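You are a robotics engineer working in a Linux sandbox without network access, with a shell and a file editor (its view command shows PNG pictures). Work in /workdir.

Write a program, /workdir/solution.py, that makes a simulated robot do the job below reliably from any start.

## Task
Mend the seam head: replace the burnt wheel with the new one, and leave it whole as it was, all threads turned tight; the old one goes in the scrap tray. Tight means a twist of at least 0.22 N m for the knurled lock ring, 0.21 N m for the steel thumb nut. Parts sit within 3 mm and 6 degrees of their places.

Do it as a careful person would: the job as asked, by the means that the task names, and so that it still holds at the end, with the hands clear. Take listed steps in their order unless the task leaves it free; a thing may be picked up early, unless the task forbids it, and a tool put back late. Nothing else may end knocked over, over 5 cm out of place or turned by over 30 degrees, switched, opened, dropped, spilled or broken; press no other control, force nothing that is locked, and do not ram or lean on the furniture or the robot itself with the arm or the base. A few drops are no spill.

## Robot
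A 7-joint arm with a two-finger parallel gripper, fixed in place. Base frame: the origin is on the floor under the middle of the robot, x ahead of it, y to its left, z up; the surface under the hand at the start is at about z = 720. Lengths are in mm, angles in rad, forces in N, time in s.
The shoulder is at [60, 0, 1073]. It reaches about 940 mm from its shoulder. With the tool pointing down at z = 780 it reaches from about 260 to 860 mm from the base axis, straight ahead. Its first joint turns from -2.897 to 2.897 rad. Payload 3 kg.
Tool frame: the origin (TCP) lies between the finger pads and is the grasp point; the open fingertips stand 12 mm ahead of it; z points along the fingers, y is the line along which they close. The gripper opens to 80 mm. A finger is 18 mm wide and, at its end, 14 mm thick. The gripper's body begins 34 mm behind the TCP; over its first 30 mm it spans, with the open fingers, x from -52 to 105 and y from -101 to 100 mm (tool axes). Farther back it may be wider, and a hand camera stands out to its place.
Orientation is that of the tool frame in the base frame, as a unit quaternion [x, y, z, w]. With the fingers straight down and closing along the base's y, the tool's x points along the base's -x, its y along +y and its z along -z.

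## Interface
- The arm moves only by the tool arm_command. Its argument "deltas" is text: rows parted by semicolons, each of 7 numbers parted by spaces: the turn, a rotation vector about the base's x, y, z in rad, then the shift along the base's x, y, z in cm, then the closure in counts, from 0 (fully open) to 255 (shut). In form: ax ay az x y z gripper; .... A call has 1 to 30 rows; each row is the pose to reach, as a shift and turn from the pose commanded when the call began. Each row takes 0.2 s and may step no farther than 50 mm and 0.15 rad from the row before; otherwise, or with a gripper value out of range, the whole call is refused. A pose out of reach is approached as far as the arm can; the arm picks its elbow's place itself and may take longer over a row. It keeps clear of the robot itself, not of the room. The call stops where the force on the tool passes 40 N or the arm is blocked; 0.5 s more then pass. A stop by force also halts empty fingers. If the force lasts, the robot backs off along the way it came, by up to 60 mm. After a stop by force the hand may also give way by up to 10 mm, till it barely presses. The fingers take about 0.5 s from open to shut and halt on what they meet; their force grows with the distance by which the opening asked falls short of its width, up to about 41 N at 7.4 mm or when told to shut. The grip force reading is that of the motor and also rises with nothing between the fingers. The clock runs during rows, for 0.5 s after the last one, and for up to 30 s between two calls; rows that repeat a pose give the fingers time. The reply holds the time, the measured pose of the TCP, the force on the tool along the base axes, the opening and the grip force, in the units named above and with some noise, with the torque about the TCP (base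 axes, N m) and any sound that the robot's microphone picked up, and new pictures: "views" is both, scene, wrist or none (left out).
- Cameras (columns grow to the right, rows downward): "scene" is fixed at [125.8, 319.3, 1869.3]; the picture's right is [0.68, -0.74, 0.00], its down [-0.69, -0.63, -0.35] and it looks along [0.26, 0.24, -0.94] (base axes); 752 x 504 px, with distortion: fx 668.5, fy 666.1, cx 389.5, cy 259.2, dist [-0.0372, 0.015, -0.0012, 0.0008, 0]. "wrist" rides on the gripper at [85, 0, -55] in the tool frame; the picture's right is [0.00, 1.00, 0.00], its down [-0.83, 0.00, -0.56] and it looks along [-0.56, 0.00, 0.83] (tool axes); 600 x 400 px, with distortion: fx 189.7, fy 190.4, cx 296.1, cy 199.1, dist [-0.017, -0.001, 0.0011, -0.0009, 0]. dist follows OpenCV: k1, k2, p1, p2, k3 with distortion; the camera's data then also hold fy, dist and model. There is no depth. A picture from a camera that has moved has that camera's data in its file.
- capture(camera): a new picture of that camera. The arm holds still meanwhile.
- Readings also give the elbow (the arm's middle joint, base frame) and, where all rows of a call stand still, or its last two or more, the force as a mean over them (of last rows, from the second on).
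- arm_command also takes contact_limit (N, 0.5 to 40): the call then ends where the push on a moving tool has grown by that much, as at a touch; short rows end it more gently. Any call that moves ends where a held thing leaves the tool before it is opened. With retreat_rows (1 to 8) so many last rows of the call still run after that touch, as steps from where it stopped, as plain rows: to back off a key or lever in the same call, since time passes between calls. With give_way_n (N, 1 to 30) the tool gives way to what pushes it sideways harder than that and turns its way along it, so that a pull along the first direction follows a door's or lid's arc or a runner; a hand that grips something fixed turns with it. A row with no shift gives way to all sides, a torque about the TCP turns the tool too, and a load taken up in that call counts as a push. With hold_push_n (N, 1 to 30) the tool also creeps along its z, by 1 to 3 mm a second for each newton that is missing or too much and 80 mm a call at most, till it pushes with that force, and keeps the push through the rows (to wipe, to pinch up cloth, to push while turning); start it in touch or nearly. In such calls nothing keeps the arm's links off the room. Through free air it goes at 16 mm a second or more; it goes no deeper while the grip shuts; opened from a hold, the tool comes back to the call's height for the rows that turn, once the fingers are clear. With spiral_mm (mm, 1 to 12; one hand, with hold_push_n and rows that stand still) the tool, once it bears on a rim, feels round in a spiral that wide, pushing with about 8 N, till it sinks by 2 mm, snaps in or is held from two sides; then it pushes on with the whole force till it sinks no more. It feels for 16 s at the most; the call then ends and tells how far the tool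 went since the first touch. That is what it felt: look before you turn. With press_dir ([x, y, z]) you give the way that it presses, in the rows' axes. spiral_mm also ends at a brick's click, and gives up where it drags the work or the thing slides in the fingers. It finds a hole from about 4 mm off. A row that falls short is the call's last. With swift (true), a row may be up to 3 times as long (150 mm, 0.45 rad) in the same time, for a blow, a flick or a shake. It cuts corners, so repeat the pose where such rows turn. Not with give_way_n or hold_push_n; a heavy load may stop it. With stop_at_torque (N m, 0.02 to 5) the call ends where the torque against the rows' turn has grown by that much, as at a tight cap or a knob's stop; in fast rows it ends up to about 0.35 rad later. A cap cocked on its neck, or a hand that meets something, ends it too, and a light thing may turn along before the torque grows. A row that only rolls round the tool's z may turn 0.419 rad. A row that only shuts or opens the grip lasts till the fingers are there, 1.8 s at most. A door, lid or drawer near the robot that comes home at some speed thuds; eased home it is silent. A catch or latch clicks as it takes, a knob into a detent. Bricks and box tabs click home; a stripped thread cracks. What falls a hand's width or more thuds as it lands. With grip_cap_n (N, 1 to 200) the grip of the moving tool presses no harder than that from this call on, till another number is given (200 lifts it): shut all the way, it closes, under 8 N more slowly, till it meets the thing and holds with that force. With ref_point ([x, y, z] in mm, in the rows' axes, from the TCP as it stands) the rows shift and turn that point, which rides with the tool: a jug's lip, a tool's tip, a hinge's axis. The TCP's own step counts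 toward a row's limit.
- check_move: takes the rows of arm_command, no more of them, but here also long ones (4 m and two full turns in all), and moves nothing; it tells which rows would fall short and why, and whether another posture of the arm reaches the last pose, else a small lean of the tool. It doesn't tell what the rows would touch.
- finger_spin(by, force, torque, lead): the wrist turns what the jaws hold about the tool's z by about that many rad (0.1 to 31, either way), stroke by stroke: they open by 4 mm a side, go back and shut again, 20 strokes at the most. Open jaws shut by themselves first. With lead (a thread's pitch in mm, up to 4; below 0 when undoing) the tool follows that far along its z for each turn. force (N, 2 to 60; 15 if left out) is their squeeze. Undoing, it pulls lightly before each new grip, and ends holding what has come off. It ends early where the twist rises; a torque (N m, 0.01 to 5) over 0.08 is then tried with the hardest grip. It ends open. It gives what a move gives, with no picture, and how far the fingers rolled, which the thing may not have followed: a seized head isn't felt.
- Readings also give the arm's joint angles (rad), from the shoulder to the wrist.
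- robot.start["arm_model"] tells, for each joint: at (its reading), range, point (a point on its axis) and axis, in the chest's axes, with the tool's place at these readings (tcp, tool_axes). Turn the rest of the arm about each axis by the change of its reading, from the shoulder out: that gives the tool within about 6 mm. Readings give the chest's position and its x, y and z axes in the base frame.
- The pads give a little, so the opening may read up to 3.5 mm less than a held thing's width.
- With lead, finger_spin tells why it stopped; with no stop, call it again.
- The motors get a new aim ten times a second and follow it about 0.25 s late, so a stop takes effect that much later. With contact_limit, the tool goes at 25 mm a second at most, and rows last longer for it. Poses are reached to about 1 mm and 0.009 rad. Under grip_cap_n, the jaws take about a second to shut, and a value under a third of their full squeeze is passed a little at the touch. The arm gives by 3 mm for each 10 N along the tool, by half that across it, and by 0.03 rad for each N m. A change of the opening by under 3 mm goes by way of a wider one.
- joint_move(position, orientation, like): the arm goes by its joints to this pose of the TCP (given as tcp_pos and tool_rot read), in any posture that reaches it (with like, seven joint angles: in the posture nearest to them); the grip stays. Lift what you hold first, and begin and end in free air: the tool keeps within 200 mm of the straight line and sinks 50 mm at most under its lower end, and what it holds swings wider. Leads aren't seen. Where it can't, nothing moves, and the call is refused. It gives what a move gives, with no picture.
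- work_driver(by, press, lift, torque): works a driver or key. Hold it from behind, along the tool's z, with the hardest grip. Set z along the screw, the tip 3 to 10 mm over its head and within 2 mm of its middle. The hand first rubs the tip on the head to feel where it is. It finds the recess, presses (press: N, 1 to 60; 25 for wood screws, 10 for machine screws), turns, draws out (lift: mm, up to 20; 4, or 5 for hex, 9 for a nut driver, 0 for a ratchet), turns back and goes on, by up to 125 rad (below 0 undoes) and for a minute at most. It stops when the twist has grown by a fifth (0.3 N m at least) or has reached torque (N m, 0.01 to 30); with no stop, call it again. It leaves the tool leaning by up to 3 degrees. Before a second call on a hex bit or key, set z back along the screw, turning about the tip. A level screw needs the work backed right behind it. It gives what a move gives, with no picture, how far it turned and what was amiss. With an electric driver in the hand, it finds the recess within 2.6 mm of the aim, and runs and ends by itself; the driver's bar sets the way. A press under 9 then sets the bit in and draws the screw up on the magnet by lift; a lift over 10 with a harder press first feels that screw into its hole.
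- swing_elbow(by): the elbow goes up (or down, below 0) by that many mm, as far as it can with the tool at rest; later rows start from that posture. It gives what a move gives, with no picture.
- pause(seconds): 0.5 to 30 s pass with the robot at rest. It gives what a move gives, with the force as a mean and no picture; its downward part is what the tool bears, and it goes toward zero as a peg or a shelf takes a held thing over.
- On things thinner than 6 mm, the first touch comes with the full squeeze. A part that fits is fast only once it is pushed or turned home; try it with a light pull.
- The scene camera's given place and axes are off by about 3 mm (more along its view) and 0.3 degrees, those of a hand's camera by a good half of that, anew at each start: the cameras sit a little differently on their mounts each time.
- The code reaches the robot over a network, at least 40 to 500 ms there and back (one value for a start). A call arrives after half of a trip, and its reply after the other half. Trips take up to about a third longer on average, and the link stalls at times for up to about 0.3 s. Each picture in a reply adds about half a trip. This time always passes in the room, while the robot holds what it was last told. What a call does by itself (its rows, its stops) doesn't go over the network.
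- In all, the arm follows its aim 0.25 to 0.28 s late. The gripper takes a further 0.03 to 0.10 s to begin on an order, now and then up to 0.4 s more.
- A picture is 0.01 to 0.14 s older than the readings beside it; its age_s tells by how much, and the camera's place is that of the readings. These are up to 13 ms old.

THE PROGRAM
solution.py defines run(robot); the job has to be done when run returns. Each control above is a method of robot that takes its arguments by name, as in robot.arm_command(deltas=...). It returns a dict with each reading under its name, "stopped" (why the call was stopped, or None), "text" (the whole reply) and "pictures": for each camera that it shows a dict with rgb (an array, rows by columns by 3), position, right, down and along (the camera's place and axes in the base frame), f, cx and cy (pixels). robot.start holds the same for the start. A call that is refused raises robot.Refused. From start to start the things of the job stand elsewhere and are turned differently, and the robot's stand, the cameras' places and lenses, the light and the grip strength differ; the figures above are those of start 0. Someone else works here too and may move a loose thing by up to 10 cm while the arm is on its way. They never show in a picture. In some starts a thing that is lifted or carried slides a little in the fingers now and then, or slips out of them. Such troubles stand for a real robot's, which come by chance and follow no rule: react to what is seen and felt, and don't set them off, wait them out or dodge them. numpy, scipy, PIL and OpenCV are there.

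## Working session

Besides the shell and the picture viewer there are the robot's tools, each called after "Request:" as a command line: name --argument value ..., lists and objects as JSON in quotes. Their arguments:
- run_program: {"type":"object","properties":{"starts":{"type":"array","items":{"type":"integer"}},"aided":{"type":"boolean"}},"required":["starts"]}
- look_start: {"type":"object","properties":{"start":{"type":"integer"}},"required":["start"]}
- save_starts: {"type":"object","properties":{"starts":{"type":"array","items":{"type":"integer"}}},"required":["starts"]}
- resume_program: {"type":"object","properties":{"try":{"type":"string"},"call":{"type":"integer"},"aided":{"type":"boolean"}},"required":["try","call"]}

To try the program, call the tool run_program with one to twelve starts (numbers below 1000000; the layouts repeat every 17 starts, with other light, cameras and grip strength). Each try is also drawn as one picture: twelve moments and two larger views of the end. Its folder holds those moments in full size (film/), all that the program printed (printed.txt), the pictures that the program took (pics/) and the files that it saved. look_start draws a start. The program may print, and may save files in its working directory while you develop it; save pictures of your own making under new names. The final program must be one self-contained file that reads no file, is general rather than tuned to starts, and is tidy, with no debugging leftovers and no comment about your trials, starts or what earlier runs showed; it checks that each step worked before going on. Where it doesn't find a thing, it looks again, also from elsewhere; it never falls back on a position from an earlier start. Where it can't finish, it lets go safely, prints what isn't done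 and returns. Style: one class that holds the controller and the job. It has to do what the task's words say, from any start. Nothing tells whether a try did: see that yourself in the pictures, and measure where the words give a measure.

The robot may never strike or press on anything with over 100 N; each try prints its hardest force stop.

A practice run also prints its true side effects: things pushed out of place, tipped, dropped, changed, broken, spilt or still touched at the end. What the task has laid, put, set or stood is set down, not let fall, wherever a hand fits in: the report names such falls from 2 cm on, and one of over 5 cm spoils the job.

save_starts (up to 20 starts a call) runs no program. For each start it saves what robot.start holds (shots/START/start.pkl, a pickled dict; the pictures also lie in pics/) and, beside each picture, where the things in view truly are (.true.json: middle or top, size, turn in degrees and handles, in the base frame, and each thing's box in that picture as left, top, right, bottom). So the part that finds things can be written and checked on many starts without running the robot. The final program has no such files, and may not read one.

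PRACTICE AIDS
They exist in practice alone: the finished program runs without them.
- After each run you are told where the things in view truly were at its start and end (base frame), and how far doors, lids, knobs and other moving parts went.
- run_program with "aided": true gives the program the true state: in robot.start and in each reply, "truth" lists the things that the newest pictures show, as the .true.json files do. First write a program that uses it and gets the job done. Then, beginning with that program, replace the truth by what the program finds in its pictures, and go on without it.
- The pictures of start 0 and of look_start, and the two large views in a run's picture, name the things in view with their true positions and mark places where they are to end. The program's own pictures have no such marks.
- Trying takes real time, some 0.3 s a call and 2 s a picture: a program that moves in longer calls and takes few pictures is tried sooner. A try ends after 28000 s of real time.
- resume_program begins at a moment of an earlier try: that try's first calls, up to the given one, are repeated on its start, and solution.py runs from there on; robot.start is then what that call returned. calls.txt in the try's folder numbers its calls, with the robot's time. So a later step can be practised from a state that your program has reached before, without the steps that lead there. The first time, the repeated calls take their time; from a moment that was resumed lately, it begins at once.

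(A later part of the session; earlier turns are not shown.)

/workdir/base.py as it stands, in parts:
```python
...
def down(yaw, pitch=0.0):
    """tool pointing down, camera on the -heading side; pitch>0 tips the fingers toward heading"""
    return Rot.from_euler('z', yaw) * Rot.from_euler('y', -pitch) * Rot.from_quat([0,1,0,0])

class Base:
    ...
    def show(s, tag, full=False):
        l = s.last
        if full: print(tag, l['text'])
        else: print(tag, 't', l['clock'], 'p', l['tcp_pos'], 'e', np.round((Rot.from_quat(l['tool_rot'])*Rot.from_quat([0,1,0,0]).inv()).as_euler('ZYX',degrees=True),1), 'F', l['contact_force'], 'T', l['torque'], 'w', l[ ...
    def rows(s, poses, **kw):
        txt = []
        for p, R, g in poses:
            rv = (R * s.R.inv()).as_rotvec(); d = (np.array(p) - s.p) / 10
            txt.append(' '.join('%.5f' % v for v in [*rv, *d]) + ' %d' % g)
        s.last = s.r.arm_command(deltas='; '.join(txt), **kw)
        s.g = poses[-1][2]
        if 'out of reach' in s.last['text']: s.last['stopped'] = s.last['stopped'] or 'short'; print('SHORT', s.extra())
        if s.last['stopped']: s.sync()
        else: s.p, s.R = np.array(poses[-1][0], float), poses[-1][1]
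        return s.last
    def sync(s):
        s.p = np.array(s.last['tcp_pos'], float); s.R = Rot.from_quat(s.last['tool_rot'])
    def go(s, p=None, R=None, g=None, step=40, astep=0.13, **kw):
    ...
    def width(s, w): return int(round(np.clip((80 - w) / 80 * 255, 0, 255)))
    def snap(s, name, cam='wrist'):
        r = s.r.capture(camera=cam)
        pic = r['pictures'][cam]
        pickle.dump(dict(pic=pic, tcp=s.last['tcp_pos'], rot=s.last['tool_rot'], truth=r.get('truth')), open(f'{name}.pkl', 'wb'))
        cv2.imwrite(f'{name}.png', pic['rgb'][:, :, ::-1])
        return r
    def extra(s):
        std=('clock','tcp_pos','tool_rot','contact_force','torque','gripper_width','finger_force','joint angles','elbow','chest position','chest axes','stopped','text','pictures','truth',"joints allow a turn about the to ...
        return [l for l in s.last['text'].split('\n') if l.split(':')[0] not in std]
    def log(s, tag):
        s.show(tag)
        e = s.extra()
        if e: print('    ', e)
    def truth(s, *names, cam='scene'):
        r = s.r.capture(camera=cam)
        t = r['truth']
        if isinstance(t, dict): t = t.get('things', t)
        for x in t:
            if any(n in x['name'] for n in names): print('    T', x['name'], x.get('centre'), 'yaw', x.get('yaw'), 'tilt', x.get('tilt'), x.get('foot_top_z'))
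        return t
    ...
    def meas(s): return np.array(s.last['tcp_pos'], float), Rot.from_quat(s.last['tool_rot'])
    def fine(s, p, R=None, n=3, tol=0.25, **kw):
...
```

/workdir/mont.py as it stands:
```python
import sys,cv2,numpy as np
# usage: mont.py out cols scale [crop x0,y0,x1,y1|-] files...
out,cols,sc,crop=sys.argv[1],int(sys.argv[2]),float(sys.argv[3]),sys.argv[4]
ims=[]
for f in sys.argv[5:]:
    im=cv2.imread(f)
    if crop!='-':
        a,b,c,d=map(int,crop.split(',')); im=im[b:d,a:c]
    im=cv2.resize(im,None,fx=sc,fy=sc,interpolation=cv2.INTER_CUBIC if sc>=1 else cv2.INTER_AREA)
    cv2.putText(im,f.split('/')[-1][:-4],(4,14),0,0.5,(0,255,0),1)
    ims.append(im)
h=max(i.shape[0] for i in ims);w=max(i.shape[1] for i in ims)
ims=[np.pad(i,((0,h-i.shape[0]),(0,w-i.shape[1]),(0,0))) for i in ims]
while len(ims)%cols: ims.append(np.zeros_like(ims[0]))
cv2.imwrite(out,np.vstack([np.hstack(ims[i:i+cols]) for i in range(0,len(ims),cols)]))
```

```bash
cd /workdir; head -42 runs/007_start7/printed.txt
```

```text
[5, 0, 0] [ 0.9 -0.9 -0.2] [-0.381, 0.925, 0.001, -0.001]
[0, 0, 0] [ 1.  -0.3 -0.4] [-0.381, 0.925, 0.001, 0.0]
[0, 0, 0] [ 1.1 -0.2 -0.3] [-0.381, 0.925, 0.001, 0.0]
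[0.3, 0, 0] [ 0.8 -0.2 -0.3] [-0.381, 0.925, 0.001, 0.0]
[0.6, 0, 0] [ 0.5 -0.2 -0.3] [-0.381, 0.925, 0.001, 0.0]
[0.9, 0, 0] [ 0.2 -0.2 -0.3] [-0.381, 0.925, 0.001, 0.0]
[1.2, 0, 0] [ 0.7 -0.2 -0.2] [-0.381, 0.925, 0.001, 0.0]
[0.6, 0, 0] [ 0.2 -0.1 -0.3] [-0.381, 0.925, 0.001, 0.0]
[0, 0, 0] [ 0.8 -0.1 -0.3] [-0.381, 0.925, 0.001, 0.0]
[0, 0.3, 0] [ 0.8 -0.4 -0.3] [-0.381, 0.925, 0.001, 0.0]
[0, 0.6, 0] [ 1.2  0.3 -0.2] [-0.381, 0.925, 0.001, 0.0]
[0, 0.9, 0] [ 1.2 -0.2 -0.3] [-0.381, 0.925, 0.001, 0.0]
[0, 1.2, 0] [ 1.2 -0.5 -0.2] [-0.381, 0.925, 0.001, 0.0]
[0, 0.6, 0] [ 1.2  0.2 -0.2] [-0.381, 0.925, 0.001, 0.0]
[0, 0, 0] [ 1.  -0.3  0.7] [-0.381, 0.925, 0.001, 0.0]
[0, 0, 20] [ 0.1 -0.4 -0.1] [-0.381, 0.925, 0.002, -0.001]
[0, 0, 0] [ 0.4 -0.1  0.1] [-0.382, 0.924, 0.001, 0.0]
[0, 0, -20] [ 0.2  0.2 -0.6] [-0.381, 0.925, 0.001, 0.0]
[0, 0, 0] [ 1.1  1.3 -0.8] [-0.381, 0.925, 0.0, -0.001]
x 0 tip in tool [  0.55  -0.11 -34.2 ] [0.0, 0.2, 1.3] [0.0, 0.01, 0.0] True
x 10 tip in tool [  9.34   0.41 -34.14] [-1.2, -0.3, 2.1] [0.0, 0.01, -0.03] True
x 14 tip in tool [ 14.6   -0.68 -34.39] [-0.5, 0.4, 1.2] [0.0, 0.04, -0.02] True
x 17 tip in tool [ 17.18  -0.09 -34.44] [0.0, 0.9, 0.6] [-0.03, 0.01, 0.01] True
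x 20 tip in tool [ 22.06   0.02 -37.22] [0.7, 1.2, 2.5] [-0.08, 0.02, -0.01] True
x 22 tip in tool [ 23.87  -0.56 -42.14] [1.3, 1.4, 1.9] [-0.05, 0.05, -0.01] True
x 24 tip in tool [ 24.83  -0.01 -76.83] [0.8, 0.0, -0.1] [-0.06, 0.03, 0.01] True
x 26 tip in tool [ 25.8   -0.81 -76.57] [-0.5, 0.0, -0.2] [0.0, 0.02, 0.01] False
x 0 tip in tool [  0.08   0.22 -34.2 ] [-0.3, -0.6, 0.9] [0.01, -0.03, 0.02] True
x -10 tip in tool [-10.87   0.45 -34.18] [-0.2, 0.0, 0.8] [-0.01, -0.05, 0.01] True
x -14 tip in tool [-14.17   1.12 -34.21] [-0.4, 0.0, 0.2] [-0.01, -0.01, -0.01] True
x -17 tip in tool [-16.7   -0.23 -33.86] [1.3, -0.5, 0.5] [0.01, 0.0, -0.01] True
x -20 tip in tool [-19.31   0.43 -34.62] [-1.4, -0.1, 0.1] [0.02, -0.02, -0.02] True
x -22 tip in tool [-23.08  -0.22 -39.14] [-1.1, -0.8, -0.1] [0.06, -0.05, -0.02] True
x -24 tip in tool [-24.86   0.52 -45.78] [0.4, 0.1, 1.1] [0.04, 0.03, 0.04] True
x -26 tip in tool [-25.93   0.11 -45.13] [0.2, -0.1, 0.5] [0.0, -0.02, 0.06] True
x -28 tip in tool [-28.19  -0.18 -44.93] [-0.6, -0.1, 2.7] [0.04, -0.07, 0.06] True
x -31 tip in tool [-30.52  -0.66 -44.98] [-0.7, -0.4, 1.4] [0.02, -0.04, 0.0] True
at t 723.2 p [699.6, 50.4, 848.5] e [45.  -0.   0.1] F [0.5, -0.2, 0.0] T [0.0, 0.0, 0.0] w 56.1 ff 0.1 stop None
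     ['stops so far: 2, the hardest at 40 N']
grip t 724.7 p [700.0, 49.9, 848.6] e [45.  0.  0.] F [0.2, -2.3, 0.8] T [-0.06, 0.0, 0.01] w 43.2 ff 38.7 stop None
     ['mean force: [-0.06, -2.23, 0.06]', 'stops so far: 2, the hardest at 40 N']
    T bearing bridge [422.0, 50.0, 726.0] yaw -90.0 tilt 0 [720.0, 732.0]
```

```bash
cd /workdir; sed -n 86,210p runs/007_start7/calls.txt | cut -c1-120 | awk '{printf "%s | ", $0} END {print ""}' | cut -c1-3000;  python3 mont.py pics/m.png 2 3 180,150,420,340 runs/007_start7/grip.png runs/006_start7/sw_held.png; python3 - <<'EOF'
import cv2,numpy as np
a=cv2.imread('/workdir/shots/4/pics/000_scene.png')[90:280,100:310]
b=cv2.imread('/workdir/shots/15/pics/000_scene.png')[20:210,190:400]
c=cv2.imread('/workdir/shots/10/pics/000_scene.png')[0:190,542:752]
m=cv2.imread('/workdir/pics/m.png')
r=cv2.resize(np.hstack([a,b,c]),(m.shape[1],int(190*m.shape[1]/630)),interpolation=cv2.INTER_CUBIC)
cv2.imwrite('/workdir/pics/m.png',np.vstack([m,r]))
EOF
```

```text
86 633.7 s arm_command | 87 634.5 s arm_command | 88 635.2 s arm_command | 89 636.2 s arm_command | 90 636.9 s arm_command | 91 637.7 s arm_command | 92 638.5 s arm_command | 93 639.3 s arm_command | 94 640.0 s arm_command | 95 640.8 s arm_command | 96 641.6 s arm_command | 97 642.4 s arm_command | 98 643.1 s arm_command | 99 643.9 s arm_command | 100 644.7 s arm_command | 101 645.4 s arm_command | 102 646.2 s arm_command | 103 647.0 s arm_command | 104 647.8 s arm_command | 105 648.5 s arm_command | 106 649.3 s arm_command | 107 650.1 s arm_command | 108 650.9 s arm_command | 109 651.8 s arm_command | 110 652.6 s arm_command | 111 653.8 s arm_command | 112 654.5 s arm_command | 113 655.3 s arm_command | 114 656.1 s arm_command | 115 657.2 s arm_command | 116 658.0 s arm_command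 | 117 658.8 s arm_command | 118 659.6 s arm_command | 119 660.6 s arm_command | 120 661.4 s arm_command | 121 662.1 s arm_command | 122 662.9 s arm_command | 123 664.1 s arm_command | 124 664.8 s arm_command | 125 665.6 s arm_command | 126 666.4 s arm_command | 127 667.8 s arm_command | 128 668.5 s arm_command | 129 669.3 s arm_command | 130 670.1 s arm_command | 131 671.5 s arm_command | 132 672.2 s arm_command | 133 673.0 s arm_command | 134 673.8 s arm_command | 135 676.4 s arm_command | 136 677.1 s arm_command | 137 677.9 s arm_command | 138 678.7 s arm_command | 139 679.5 s arm_command | 140 680.2 s arm_command | 141 681.2 s arm_command | 142 682.0 s arm_command | 143 682.7 s arm_command | 144 683.9 s arm_command | 145 684.7 s arm_command | 146 685.4 s arm_command | 147 686.2 s arm_command | 148 687.4 s arm_command | 149 688.1 s arm_command | 150 688.9 s arm_command | 151 689.7 s arm_command | 152 690.8 s arm_command | 153 691.6 s arm_command | 154 692.4 s arm_command | 155 693.3 s arm_command | 156 694.3 s arm_command | 157 695.0 s arm_command | 158 695.8 s arm_command | 159 696.6 s arm_command | 160 697.7 s arm_command | 161 698.5 s arm_command | 162 699.3 s arm_command | 163 700.0 s arm_command | 164 701.3 s arm_command | 165 702.1 s arm_command | 166 702.8 s arm_command | 167 703.6 s arm_command | 168 705.0 s arm_command | 169 705.8 s arm_command | 170 706.5 s arm_command | 171 707.3 s arm_command | 172 708.4 s arm_command | 173 709.2 s arm_command | 174 710.0 s arm_command | 175 710.7 s arm_command | 176 711.8 s arm_command | 177 712.6 s arm_command | 178 713.4 s arm_command | 179 714.2 s arm_command | 180 715.3 s arm_command | 181 716.1 s arm_command | 182 716.8 s arm_command | 183 717.8 s arm_command | 184 718.5 s arm_command | 185 719.3 s arm_command | 186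 720.1 s arm_command | 187 720.9 s arm_command | 188 721.6 s arm_command | 189 722.4 s arm_command | 190 723.2 s arm_command | 191 724.7 s arm_command | 192 724.7 s capture | 193 724.8 s capture | 194 725.6 s arm_command | 195 725.7 s capture | 196 726.5 s arm_command | 197 726.5 s capture | 198 727.4 s arm_command | 199 727.4 s capture | 200 728.2 s arm_command | 201 728.3 s capture | 202 729.1 s arm_comman
```

View /workdir/pics/m.png

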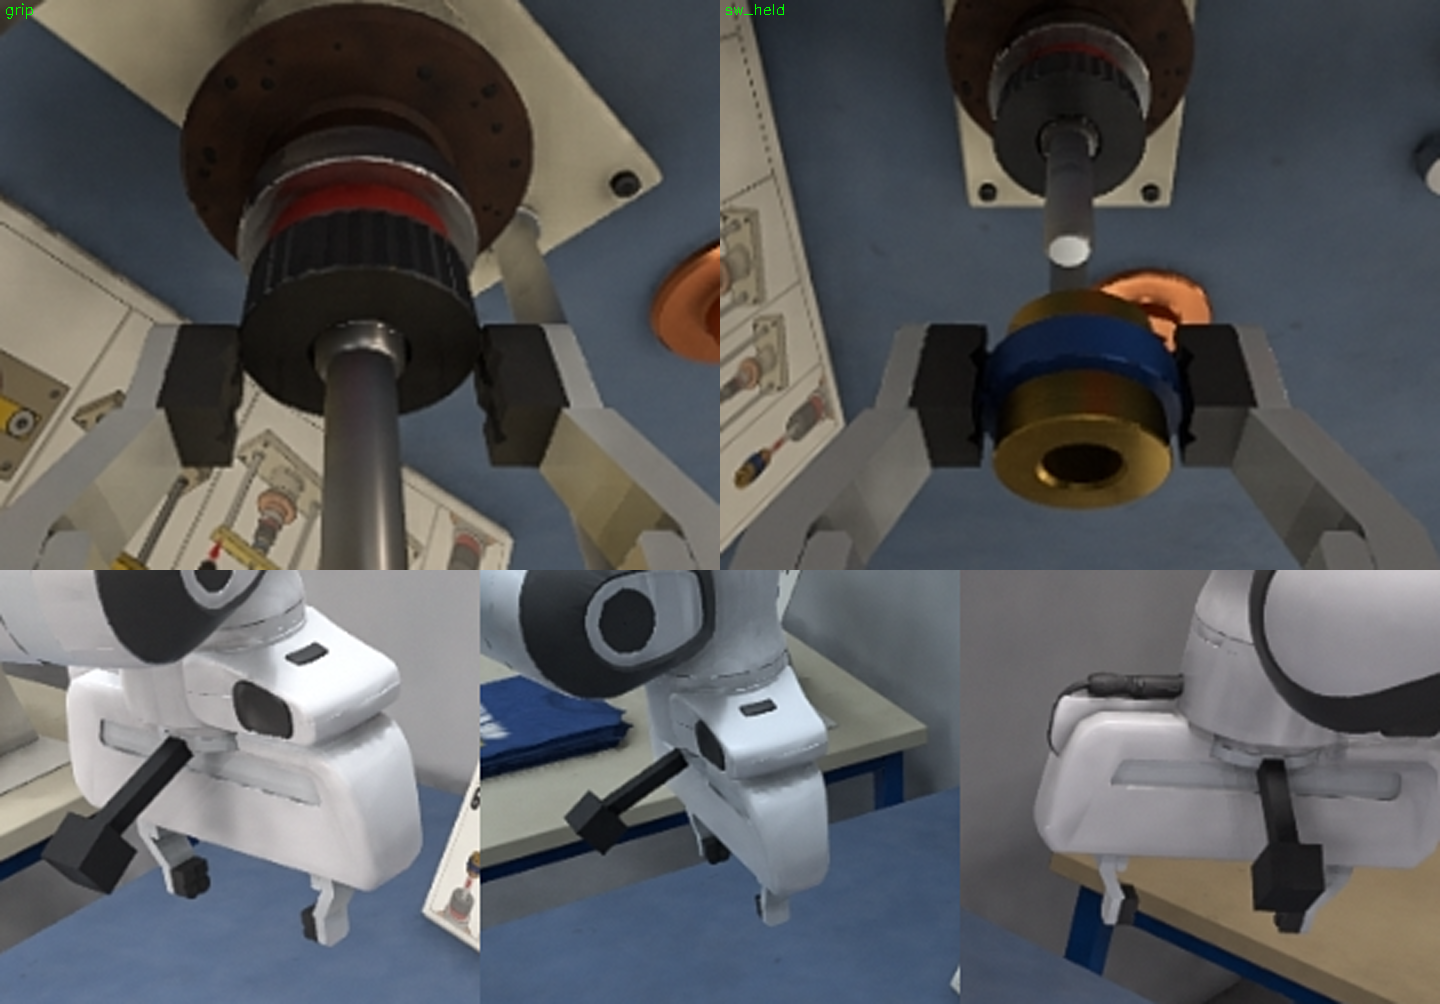

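```bash
cd /workdir; python3 - <<'EOF'
s=open('base.py').read()
s=s.replace("        if s.last['stopped']: s.sync()\n","        if s.last['stopped']:\n            s.sync()\n            if 'as was asked' not in s.last['stopped']: s.show('STOP')\n")
s=s.replace("'stop', l['stopped'])","'stop', (l['stopped'] or '')[:70])")
s=s.replace("if l.split(':')[0] not in std]","if l.split(':')[0] not in std and 'as was asked' not in l and 'stops so far' not in l]")
s=s.replace("any(n in x['name'] for n in names)","any(n in x['name'].split() for n in names)")
open('base.py','w').write(s)
EOF
cat > exp2.py <<'EOF'
def run(robot):
    b = Base(robot)
    D=np.radians
    b.go([700,50,900],down(D(45)),b.width(54))
    b.fine([700,50,852],down(D(22.5)))
    b.fine([700,50,848.4]); b.log('at')
    c=b.p.copy()
    a0,a1=D(22.5),D(157.5)
    b.go(g=255); b.log('grip')
    for k in range(6):
        b.go(R=down(a0+0.012*(k+1))); b.log('turn')
    b.truth('ring',cam='wrist')
    for st in range(40):
        rows=[(c+[0,0,1.2*k/6],down(a0+(a1-a0)*k/6),255) for k in range(1,7)]
        b.rows(rows); b.log('stroke %d'%st)
        if st%3==0 or st<3: b.truth('ring',cam='wrist')
        if st>5:
            b.rows([(c+[0,0,3],down(a1),255)]); b.log('  pull')
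            if b.last['contact_force'][2]>-2.5: break
        o=b.width(52)
        rows=[(c+[0,0,1.2],down(a1),o)]+[(c+[0,0,1.2-0.2*k],down(a1+(a0-a1)*k/6),o) for k in range(1,7)]+[(c,down(a0),o),(c,down(a0),255)]
        b.rows(rows); b.log('  back')
    b.truth('ring',cam='wrist')
EOF
cat base.py exp2.py > solution.py
```

```text
(no output)
```

Request:
resume_program --try "runs/006_start7" --call 85 --aided true

```text
start 7: the program ran to its end; ended at 720 s after 57 calls; force stops 0; side effects: lock ring is still touched; picture: runs/008_start7/film.png
truly, at the start (base frame, mm): new wheel middle [651.0, 264.0, 731.0], turned 147.0 degrees; clamp flange middle [700.0, 50.0, 808.0], turned -90.0 degrees; fibre washer middle [700.0, 50.0, 818.0], turned -90.0 degrees; water swivel middle [700.0, 50.0, 854.0], turned -90.0 degrees; bearing bridge middle [700.0, 50.0, 873.0], turned -90.0 degrees; knurled lock ring middle [700.0, 50.0, 831.0], turned -90.0 degrees; steel thumb nut middle [700.0, 135.0, 888.0], turned -90.0 degrees; steel thumb nut middle [700.0, -35.0, 888.0], turned -90.0 degrees; burnt wheel middle [700.0, 50.0, 791.0], turned -90.0 degrees; scrap tray top [606.0, -218.0, 724.0], turned -63.0 degrees
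truly, at the end (base frame, mm): new wheel middle [651.0, 264.0, 731.0], turned 147.0 degrees; clamp flange middle [700.0, 50.0, 808.0], turned -90.0 degrees; fibre washer middle [700.0, 50.0, 818.0], turned -90.0 degrees; water swivel middle [498.0, 2.0, 732.0], turned -90.0 degrees; bearing bridge middle [422.0, 50.0, 726.0], turned -90.0 degrees; knurled lock ring middle [700.0, 50.0, 838.0], turned -134.0 degrees; steel thumb nut middle [499.0, 134.0, 729.0], turned -67.0 degrees; steel thumb nut middle [500.0, 75.0, 729.0], turned 179.0 degrees; burnt wheel middle [700.0, 50.0, 791.0], turned -90.0 degrees; scrap tray top [606.0, -218.0, 724.0], turned -63.0 degrees; leaflet middle [954.0, 173.0, 853.0], turned -95.0 degrees; scrap tray middle [606.0, -218.0, 732.0], turned -63.0 degrees
.3, 849.0] e [157.9  -0.1   0.2] F [-0.6, 0.3, -2.1] T [0.01, -0.03, 0.07] w 40.4 ff 38.3 stop 
  pull t 687.6 p [699.4, 50.3, 849.0] e [157.9  -0.1   0.2] F [0.9, -0.1, -5.6] T [0.0, -0.04, 0.06] w 40.4 ff 38.9 stop 
  back t 691.0 p [700.0, 50.1, 848.3] e [22.7 -0.2  0.1] F [-1.0, -0.5, 0.5] T [-0.06, 0.01, -0.04] w 40.7 ff 39.0 stop 
     ['mean force: [0.08, -0.29, 0.0]']
stroke 8 t 692.8 p [699.9, 50.2, 849.0] e [157.7  -0.2   0.2] F [-1.3, -0.6, -1.6] T [-0.03, -0.01, 0.08] w 40.7 ff 39.4 stop 
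  pull t 693.6 p [699.9, 50.2, 849.0] e [157.7  -0.2   0.2] F [1.3, -0.7, -5.1] T [0.01, -0.01, -0.02] w 40.7 ff 39.5 stop 
  back t 697.1 p [700.0, 50.1, 848.8] e [22.7 -0.1 -0. ] F [-0.5, -0.1, -0.8] T [0.0, -0.01, 0.04] w 40.7 ff 39.5 stop 
     ['mean force: [-0.28, 0.11, 0.03]']
stroke 9 t 698.9 p [700.0, 50.1, 849.3] e [158.   -0.1   0. ] F [-1.6, -0.6, -0.3] T [0.05, -0.04, 0.02] w 40.7 ff 38.8 stop 
    T knurled lock ring [700.0, 50.0, 837.0] yaw -179.0 tilt 0 [829.0, 844.0]
  pull t 699.7 p [699.9, 50.1, 849.4] e [157.7  -0.1   0. ] F [1.6, -0.8, -4.0] T [0.0, -0.03, 0.04] w 40.7 ff 39.2 stop 
  back t 703.1 p [700.2, 50.0, 848.1] e [22.6 -0.1 -0. ] F [-0.3, -1.2, 0.4] T [-0.02, 0.0, 0.05] w 40.7 ff 38.9 stop 
     ['mean force: [-0.34, -0.22, 0.21]']
stroke 10 t 705.6 p [699.8, 50.2, 848.9] e [157.9  -0.1   0. ] F [1.1, -0.5, -1.7] T [-0.05, -0.02, 0.06] w 40.7 ff 39.2 stop 
  pull t 706.4 p [699.8, 50.2, 848.9] e [157.9  -0.1   0. ] F [1.4, 0.0, -4.2] T [-0.03, -0.06, 0.09] w 40.7 ff 38.9 stop 
  back t 709.9 p [700.0, 50.3, 849.4] e [22.6 -0.1 -0.2] F [3.2, -0.5, 0.0] T [0.0, 0.02, 0.0] w 40.7 ff 38.8 stop 
     ['mean force: [1.96, -0.23, 0.11]']
stroke 11 t 711.9 p [699.9, 50.2, 850.1] e [157.9   0.1  -0. ] F [1.1, -1.6, -3.1] T [0.02, -0.03, -0.04] w 40.7 ff 39.1 stop 
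  pull t 712.6 p [699.9, 50.2, 850.1] e [157.9   0.1  -0. ] F [1.6, -0.3, -5.0] T [0.02, -0.05, 0.01] w 40.7 ff 38.8 stop 
  back t 716.9 p [700.4, 50.2, 849.7] e [22.8 -0.2  0.1] F [-0.4, 0.3, 2.8] T [-0.04, 0.04, 0.02] w 40.7 ff 39.0 stop 
     ['mean force: [-0.37, 0.22, 0.04]']
stroke 12 t 718.7 p [699.6, 50.2, 850.4] e [158.   -0.1   0.2] F [-5.9, -3.7, 4.2] T [0.05, -0.04, 0.06] w 40.7 ff 39.1 stop 
    T knurled lock ring [700.0, 50.0, 838.0] yaw -134.0 tilt 0 [831.0, 846.0]
  pull t 719.5 p [699.6, 50.2, 850.4] e [158.   -0.1   0.2] F [-3.5, -3.1, -1.9] T [0.0, -0.04, 0.02] w 40.7 ff 39.1 stop 
    T knurled lock ring [700.0, 50.0, 838.0] yaw -134.0 tilt 0 [831.0, 846.0]
```

```bash
cd /workdir; grep -v "mean force" runs/008_start7/printed.txt | head -42 
```

```text
at t 640.4 p [699.8, 50.5, 847.9] e [22.8 -0.2 -0. ] F [0.0, 0.0, 0.6] T [-0.01, -0.05, 0.01] w 54.0 ff 0.1 stop 
grip t 641.9 p [700.2, 50.3, 848.1] e [22.7 -0.4  0. ] F [-0.2, 0.2, 1.0] T [0.0, 0.03, -0.03] w 40.2 ff 38.3 stop 
turn t 642.6 p [700.2, 50.3, 848.1] e [22.8 -0.4  0. ] F [0.0, 0.8, -0.6] T [0.01, -0.02, -0.24] w 40.2 ff 38.8 stop 
turn t 643.4 p [700.1, 50.3, 848.1] e [23.4 -0.4  0. ] F [4.0, 0.1, 0.2] T [0.01, 0.04, -0.39] w 40.2 ff 38.6 stop 
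turn t 644.2 p [700.2, 50.3, 848.1] e [24.2 -0.4  0. ] F [0.1, -1.0, 1.3] T [-0.02, 0.01, -0.4] w 40.2 ff 39.3 stop 
turn t 645.0 p [700.2, 50.3, 848.1] e [24.8 -0.4  0. ] F [-0.3, -0.1, -0.4] T [-0.01, 0.03, -0.39] w 40.2 ff 39.1 stop 
turn t 645.7 p [700.2, 50.3, 848.1] e [25.4 -0.2 -0.1] F [0.6, 0.1, 0.4] T [0.03, -0.02, -0.4] w 40.2 ff 38.6 stop 
turn t 646.5 p [700.2, 50.3, 848.1] e [26.2 -0.2 -0.1] F [0.7, -0.6, 0.4] T [0.02, -0.02, -0.41] w 40.2 ff 39.1 stop 
    T knurled lock ring [700.0, 50.0, 831.0] yaw -87.0 tilt 0 [823.0, 838.0]
stroke 0 t 648.4 p [699.7, 50.2, 848.8] e [157.9  -0.2   0. ] F [-0.4, -0.9, -0.9] T [-0.01, -0.05, 0.05] w 40.2 ff 38.8 stop 
    T knurled lock ring [700.0, 50.0, 831.0] yaw 45.0 tilt 0 [824.0, 839.0]
  back t 652.2 p [699.8, 49.9, 848.6] e [22.7 -0.1  0.1] F [-0.2, 1.3, 1.0] T [-0.04, 0.01, -0.01] w 40.2 ff 39.1 stop 
stroke 1 t 654.0 p [700.4, 49.8, 849.2] e [157.9   0.    0.1] F [0.7, -0.1, -0.9] T [0.06, 0.04, 0.06] w 40.2 ff 38.4 stop 
    T knurled lock ring [700.0, 50.0, 832.0] yaw -180.0 tilt 0 [825.0, 840.0]
  back t 657.0 p [700.3, 50.0, 848.9] e [22.7  0.  -0.2] F [0.0, 0.4, 0.1] T [0.0, 0.0, 0.03] w 40.3 ff 38.8 stop 
stroke 2 t 658.8 p [699.8, 50.3, 849.4] e [157.9  -0.   -0.1] F [-1.3, -0.1, 1.2] T [0.06, -0.01, 0.05] w 40.4 ff 38.4 stop 
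    T knurled lock ring [700.0, 50.0, 833.0] yaw -45.0 tilt 0 [825.0, 840.0]
  back t 662.0 p [700.2, 50.0, 848.8] e [22.6 -0.1 -0. ] F [-0.3, -0.4, -0.3] T [0.0, 0.04, -0.01] w 40.4 ff 38.9 stop 
stroke 3 t 663.9 p [699.6, 50.2, 849.3] e [157.9   0.    0. ] F [-0.6, -0.6, 0.8] T [0.01, 0.01, -0.07] w 40.4 ff 38.9 stop 
    T knurled lock ring [700.0, 50.0, 833.0] yaw 91.0 tilt 0 [826.0, 841.0]
  back t 667.7 p [700.2, 50.1, 848.3] e [22.8 -0.2  0.1] F [0.6, 0.0, 0.2] T [-0.01, 0.02, 0.02] w 40.4 ff 39.5 stop 
stroke 4 t 669.7 p [699.6, 50.3, 848.9] e [157.9   0.    0.1] F [-1.7, -0.1, 0.8] T [0.02, 0.02, -0.06] w 40.4 ff 38.8 stop 
  back t 673.4 p [700.0, 50.1, 848.4] e [22.7 -0.   0.2] F [0.5, 0.6, 0.8] T [0.0, -0.03, 0.0] w 40.4 ff 38.8 stop 
stroke 5 t 675.2 p [699.8, 50.2, 849.0] e [157.9   0.    0.2] F [0.2, 1.3, -2.0] T [-0.06, 0.0, 0.05] w 40.4 ff 39.1 stop 
  back t 678.9 p [699.6, 50.0, 848.4] e [22.7  0.   0. ] F [0.6, 0.4, 0.7] T [0.0, 0.03, -0.03] w 40.4 ff 38.8 stop 
stroke 6 t 680.7 p [700.3, 49.8, 849.2] e [158.1   0.2  -0. ] F [-0.3, -3.2, -1.5] T [0.07, -0.04, 0.01] w 40.4 ff 39.0 stop 
    T knurled lock ring [700.0, 50.0, 835.0] yaw 136.0 tilt 0 [827.0, 842.0]
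  pull t 681.5 p [700.3, 49.8, 849.2] e [158.    0.2  -0. ] F [5.1, -2.2, -7.2] T [0.01, -0.07, 0.07] w 40.4 ff 39.1 stop 
  back t 685.0 p [700.6, 50.1, 848.7] e [22.7 -0.   0.2] F [0.6, -0.4, 0.0] T [-0.01, 0.01, 0.01] w 40.4 ff 38.4 stop 
stroke 7 t 686.8 p [699.4, 50.3, 849.0] e [157.9  -0.1   0.2] F [-0.6, 0.3, -2.1] T [0.01, -0.03, 0.07] w 40.4 ff 38.3 stop 
  pull t 687.6 p [699.4, 50.3, 849.0] e [157.9  -0.1   0.2] F [0.9, -0.1, -5.6] T [0.0, -0.04, 0.06] w 40.4 ff 38.9 stop 
  back t 691.0 p [700.0, 50.1, 848.3] e [22.7 -0.2  0.1] F [-1.0, -0.5, 0.5] T [-0.06, 0.01, -0.04] w 40.7 ff 39.0 stop 
stroke 8 t 692.8 p [699.9, 50.2, 849.0] e [157.7  -0.2   0.2] F [-1.3, -0.6, -1.6] T [-0.03, -0.01, 0.08] w 40.7 ff 39.4 stop 
  pull t 693.6 p [699.9, 50.2, 849.0] e [157.7  -0.2   0.2] F [1.3, -0.7, -5.1] T [0.01, -0.01, -0.02] w 40.7 ff 39.5 stop 
  back t 697.1 p [700.0, 50.1, 848.8] e [22.7 -0.1 -0. ] F [-0.5, -0.1, -0.8] T [0.0, -0.01, 0.04] w 40.7 ff 39.5 stop 
stroke 9 t 698.9 p [700.0, 50.1, 849.3] e [158.   -0.1   0. ] F [-1.6, -0.6, -0.3] T [0.05, -0.04, 0.02] w 40.7 ff 38.8 stop 
    T knurled lock ring [700.0, 50.0, 837.0] yaw -179.0 tilt 0 [829.0, 844.0]
  pull t 699.7 p [699.9, 50.1, 849.4] e [157.7  -0.1   0. ] F [1.6, -0.8, -4.0] T [0.0, -0.03, 0.04] w 40.7 ff 39.2 stop 
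  back t 703.1 p [700.2, 50.0, 848.1] e [22.6 -0.1 -0. ] F [-0.3, -1.2, 0.4] T [-0.02, 0.0, 0.05] w 40.7 ff 38.9 stop 
stroke 10 t 705.6 p [699.8, 50.2, 848.9] e [157.9  -0.1   0. ] F [1.1, -0.5, -1.7] T [-0.05, -0.02, 0.06] w 40.7 ff 39.2 stop 
  pull t 706.4 p [699.8, 50.2, 848.9] e [157.9  -0.1   0. ] F [1.4, 0.0, -4.2] T [-0.03, -0.06, 0.09] w 40.7 ff 38.9 stop 
  back t 709.9 p [700.0, 50.3, 849.4] e [22.6 -0.1 -0.2] F [3.2, -0.5, 0.0] T [0.0, 0.02, 0.0] w 40.7 ff 38.8 stop 
```

```bash
cd /workdir; tail -3 runs/008_start7/calls.txt; cat >> base.py <<'EOF'

def lean(az, th):
    """fingers point down and toward azimuth az; camera on the upper side"""
    return Rot.from_euler('z', az) * Rot.from_euler('y', -th) * Rot.from_euler('z', np.pi) * Rot.from_quat([0,1,0,0])
D=np.radians
EOF
cat > exp2.py <<'EOF'
def run(robot):
    b = Base(robot)
    c=np.array([700,50,848.6])
    a0,a1=D(22.5),D(157.5)
    o=b.width(52)
    for st in range(13,45):
        rows=[(c+[0,0,1.2],down(a1),o)]+[(c+[0,0,1.2-0.2*k],down(a1+(a0-a1)*k/6),o) for k in range(1,7)]+[(c,down(a0),255)]
        rows+=[(c+[0,0,1.2*k/6],down(a0+(a1-a0)*k/6),255) for k in range(1,7)]+[(c+[0,0,4],down(a1),255)]
        b.rows(rows); b.show('stroke %d'%st)
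        if b.meas()[0][2]>c[2]+2.7 and b.last['contact_force'][2]>-4: break
    b.truth('ring',cam='wrist')
    b.go([700,50,905],step=4); b.log('lift'); b.snap('ring_held'); b.truth('ring',cam='wrist')
    b.go([560,-60,910],down(D(90))); b.go([500,-60,910]); b.go([500,-60,750]); b.go([500,-60,725],contact_limit=4); b.log('down')
    b.go(g=b.width(60)); b.go([500,-60,790]); b.snap('ring_table'); b.go([500,-60,960]); b.go([650,50,960],down(D(180)))
    b.go([697,50,920],lean(0,D(45)),0); b.show('lean',True); b.snap('lean920'); b.snap('lean920s','scene')
EOF
cat base.py exp2.py > solution.py
```

```text
140 718.7 s capture
141 719.5 s arm_command
142 719.6 s capture
```

Request:
resume_program --try "runs/008_start7" --call 142 --aided true

```text
start 7: the program ran to its end; ended at 752 s after 19 calls; force stops 0; side effects: none; picture: runs/009_start7/film.png
truly, at the start (base frame, mm): new wheel middle [651.0, 264.0, 731.0], turned 147.0 degrees; clamp flange middle [700.0, 50.0, 808.0], turned -90.0 degrees; fibre washer middle [700.0, 50.0, 818.0], turned -90.0 degrees; water swivel middle [700.0, 50.0, 854.0], turned -90.0 degrees; bearing bridge middle [700.0, 50.0, 873.0], turned -90.0 degrees; knurled lock ring middle [700.0, 50.0, 831.0], turned -90.0 degrees; steel thumb nut middle [700.0, 135.0, 888.0], turned -90.0 degrees; steel thumb nut middle [700.0, -35.0, 888.0], turned -90.0 degrees; burnt wheel middle [700.0, 50.0, 791.0], turned -90.0 degrees; scrap tray top [606.0, -218.0, 724.0], turned -63.0 degrees
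truly, at the end (base frame, mm): new wheel middle [651.0, 264.0, 731.0], turned 147.0 degrees; clamp flange middle [700.0, 50.0, 808.0], turned -90.0 degrees; fibre washer middle [700.0, 50.0, 818.0], turned -90.0 degrees; water swivel middle [498.0, 2.0, 732.0], turned -90.0 degrees; bearing bridge middle [422.0, 50.0, 726.0], turned -90.0 degrees; steel thumb nut middle [499.0, 134.0, 729.0], turned -67.0 degrees; steel thumb nut middle [500.0, 75.0, 729.0], turned 179.0 degrees; burnt wheel middle [700.0, 50.0, 791.0], turned -90.0 degrees; scrap tray top [606.0, -218.0, 724.0], turned -63.0 degrees; leaflet middle [954.0, 173.0, 853.0], turned -95.0 degrees; scrap tray middle [606.0, -218.0, 732.0], turned -63.0 degrees
stroke 13 t 724.2 p [699.1, 50.4, 850.9] e [157.6   0.    0. ] F [-3.7, 0.7, -4.1] T [0.05, -0.17, 0.02] w 40.1 ff 39.2 stop 
stroke 14 t 728.4 p [698.6, 50.4, 850.9] e [157.4  -0.2  -0.1] F [-4.4, 1.0, -3.5] T [-0.02, -0.1, -0.04] w 40.4 ff 38.8 stop 
stroke 15 t 732.6 p [700.3, 50.2, 853.6] e [157.5  -0.2  -0.2] F [-5.0, -0.3, -0.3] T [-0.01, 0.09, 0.01] w 40.4 ff 39.0 stop 
    T knurled lock ring [701.0, 50.0, 844.0] yaw -90.0 tilt 0 [836.0, 851.0]
lift t 736.0 p [700.5, 49.6, 906.2] e [157.2  -0.2  -0.2] F [0.1, 0.2, -1.8] T [-0.01, 0.01, 0.0] w 40.4 ff 39.1 stop 
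    T knurled lock ring [701.0, 50.0, 896.0] yaw -90.0 tilt 0 [889.0, 904.0]
down t 742.7 p [500.9, -60.6, 737.0] e [90.1  0.1 -0.2] F [-0.9, 1.1, -0.4] T [0.0, 0.0, -0.02] w 40.4 ff 38.9 stop stopped in row 1: the force on the tool changed by as much as was aske
lean clock: 752.1
tcp_pos: [697.4, 50.7, 919.5]
tool_rot: [0.923, -0.003, 0.384, 0.001]
contact_force: [-0.7, -0.6, 0.1]
torque: [0.03, 0.0, 0.02]
gripper_width: 80.3
finger_force: 0.1
joint angles: [-0.166, 0.431, 0.152, 1.955, -2.32, 0.038, -0.881]
elbow: [265.2, -23.4, 1326.6]
joints allow a turn about the tool's z of: [4.189, -3.316]
chest position: [0.2, -0.1, 1073.0]
chest axes: [[1.0, 0.0, 0.0], [0.0, 1.0, 0.0], [0.0, 0.0, 1.0]]
```

```bash
cd /workdir; grep -v "mean force" runs/009_start7/printed.txt | head -20; tail -3 runs/009_start7/calls.txt; d=runs/009_start7; python3 mont.py pics/m.png 2 1.3 - $d/{ring_held,ring_table,lean920,lean920s}.png 
```

```text
stroke 13 t 724.2 p [699.1, 50.4, 850.9] e [157.6   0.    0. ] F [-3.7, 0.7, -4.1] T [0.05, -0.17, 0.02] w 40.1 ff 39.2 stop 
stroke 14 t 728.4 p [698.6, 50.4, 850.9] e [157.4  -0.2  -0.1] F [-4.4, 1.0, -3.5] T [-0.02, -0.1, -0.04] w 40.4 ff 38.8 stop 
stroke 15 t 732.6 p [700.3, 50.2, 853.6] e [157.5  -0.2  -0.2] F [-5.0, -0.3, -0.3] T [-0.01, 0.09, 0.01] w 40.4 ff 39.0 stop 
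    T knurled lock ring [701.0, 50.0, 844.0] yaw -90.0 tilt 0 [836.0, 851.0]
lift t 736.0 p [700.5, 49.6, 906.2] e [157.2  -0.2  -0.2] F [0.1, 0.2, -1.8] T [-0.01, 0.01, 0.0] w 40.4 ff 39.1 stop 
    T knurled lock ring [701.0, 50.0, 896.0] yaw -90.0 tilt 0 [889.0, 904.0]
down t 742.7 p [500.9, -60.6, 737.0] e [90.1  0.1 -0.2] F [-0.9, 1.1, -0.4] T [0.0, 0.0, -0.02] w 40.4 ff 38.9 stop stopped in row 1: the force on the tool changed by as much as was aske
lean clock: 752.1
tcp_pos: [697.4, 50.7, 919.5]
tool_rot: [0.923, -0.003, 0.384, 0.001]
contact_force: [-0.7, -0.6, 0.1]
torque: [0.03, 0.0, 0.02]
gripper_width: 80.3
finger_force: 0.1
joint angles: [-0.166, 0.431, 0.152, 1.955, -2.32, 0.038, -0.881]
elbow: [265.2, -23.4, 1326.6]
joints allow a turn about the tool's z of: [4.189, -3.316]
chest position: [0.2, -0.1, 1073.0]
chest axes: [[1.0, 0.0, 0.0], [0.0, 1.0, 0.0], [0.0, 0.0, 1.0]]
159 752.1 s arm_command
160 752.2 s capture
161 752.3 s capture
```

View /workdir/pics/m.png

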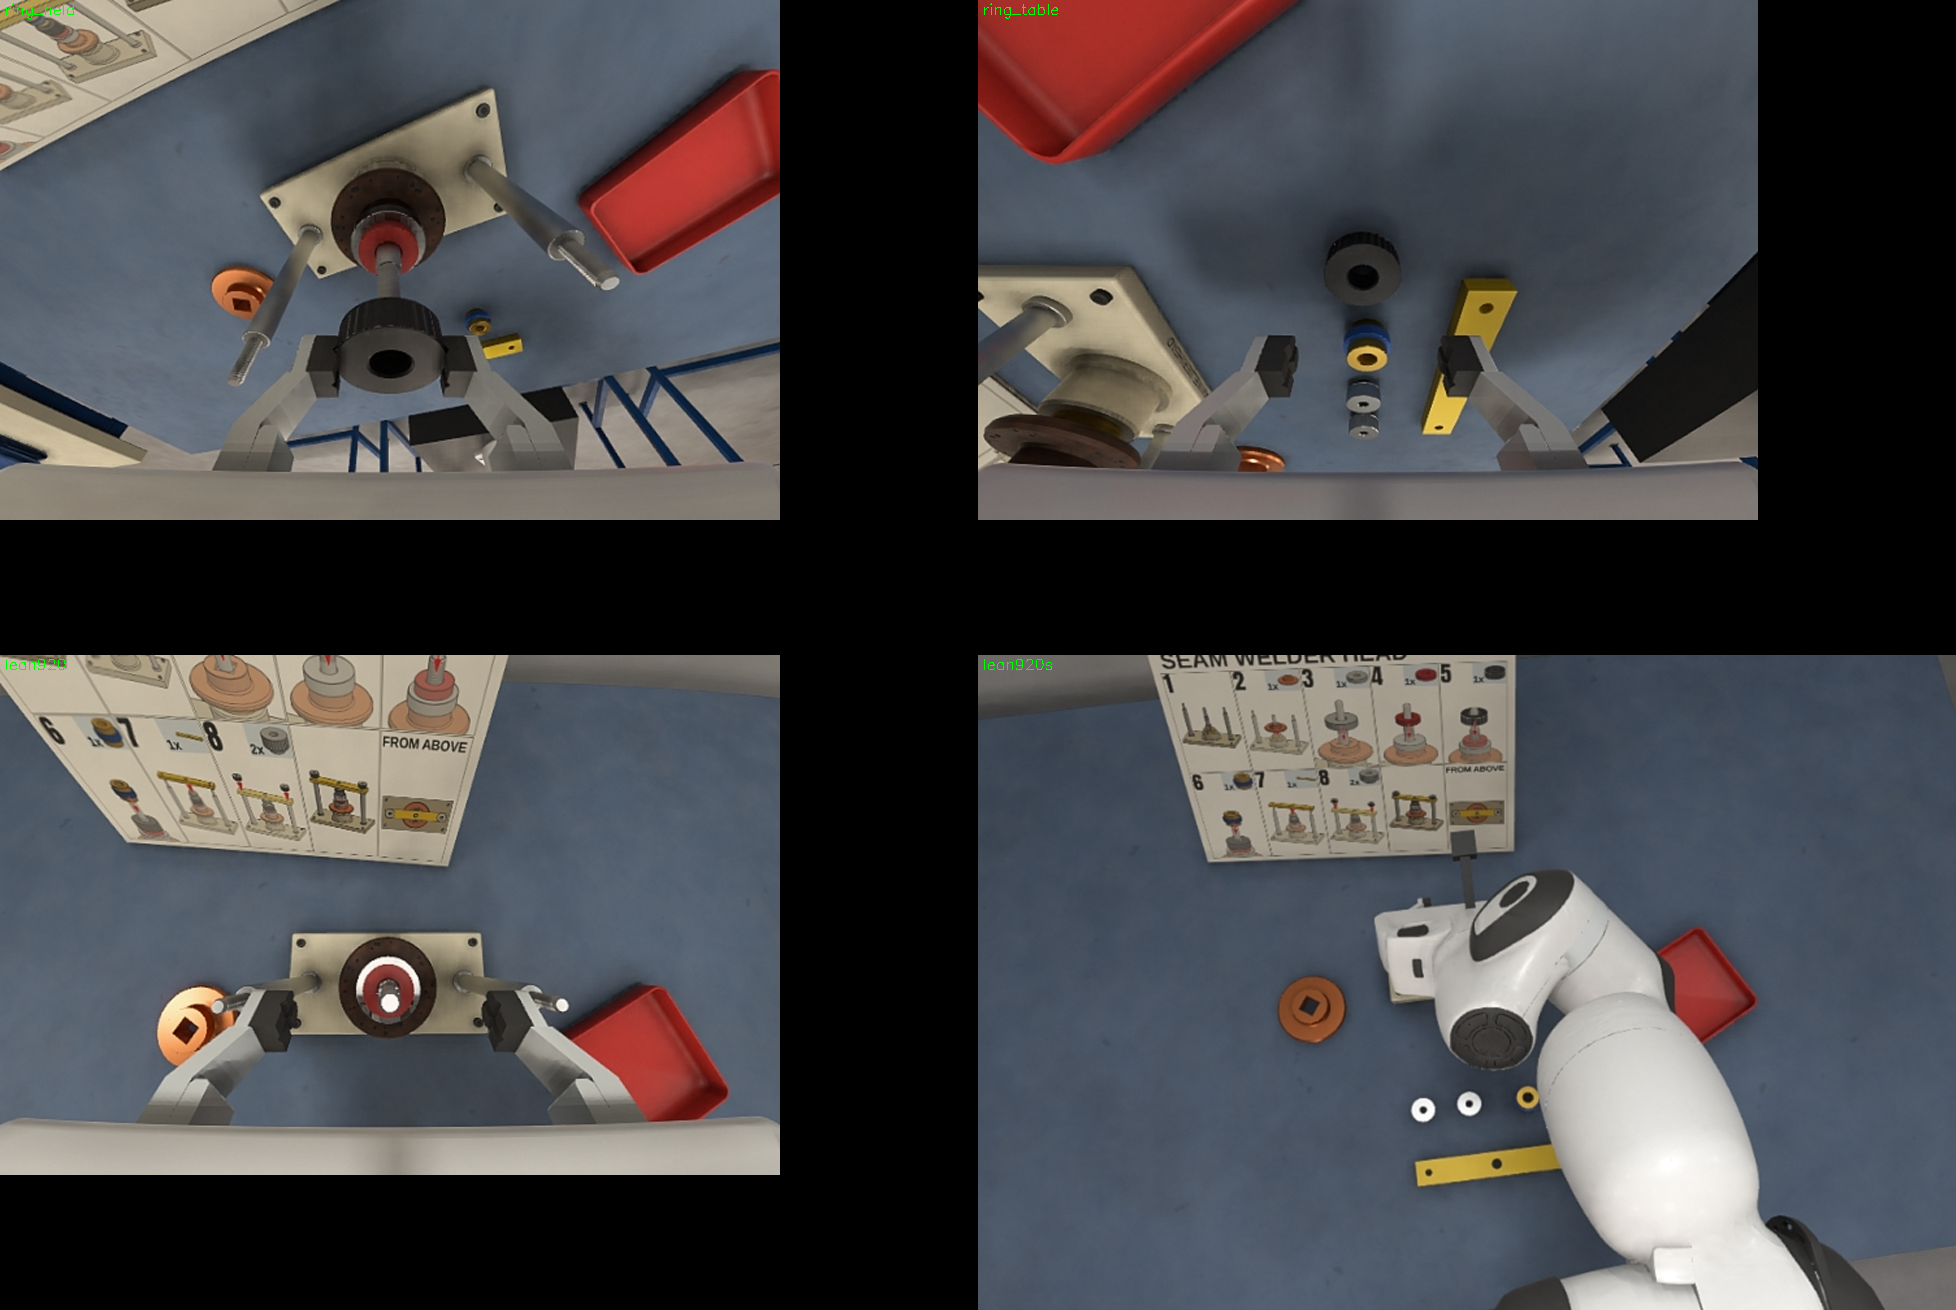

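```bash
cd /workdir; cat > exp2.py <<'EOF'
def run(robot):
    b = Base(robot)
    R=lean(0,D(45))
    J=lambda: print('     q',b.last['joint angles'],b.last['elbow'])
    for name,w,z,park in (('washer',47,814,[740,-150]),('flange',60,802,[760,-230]),('burnt',54,790,[606,-218])):
        b.fine([698,50,905],R,g=b.width(w),n=1); J()
        b.go([698,50,z+25],contact_limit=4); b.log('low'); J()
        b.fine([698,50,z+22],R)
        b.snap(name+'_0')
        if name=='flange': b.fine([698,50,z+12.5],R)
        else:
            b.go([698,50,z+5],step=2,contact_limit=2.5); b.log('touch')
            b.fine([698,50,b.p[2]+0.8],R)
        b.go(g=255); b.log('grip'); J(); b.snap(name+'_1'); b.truth(name,cam='wrist')
        b.go([698,50,915],step=5,contact_limit=15); b.log('lift'); J(); b.snap(name+'_2'); b.truth(name,cam='wrist')
        if b.last['stopped']: return
        b.go([698,50,940]); 
        b.go([*park,940]); b.log('over'); J()
        b.go([*park,775]); b.go([*park,725],contact_limit=3); b.log('down'); J(); b.truth(name,cam='wrist')
        b.snap(name+'_s','scene')
        b.go(g=b.width(w+4)); b.go([*park,780]); b.snap(name+'_3'); b.truth(name,cam='wrist'); b.go([*park,940]); b.go([698,50,940])
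    b.fine([698,50,900],R,g=0); b.snap('bare1')
    b.go([640,50,900]); b.go([630,50,830]); b.snap('bare2'); J()
    b.go([630,50,940])
EOF
cat base.py exp2.py > solution.py
```

```text
(no output)
```

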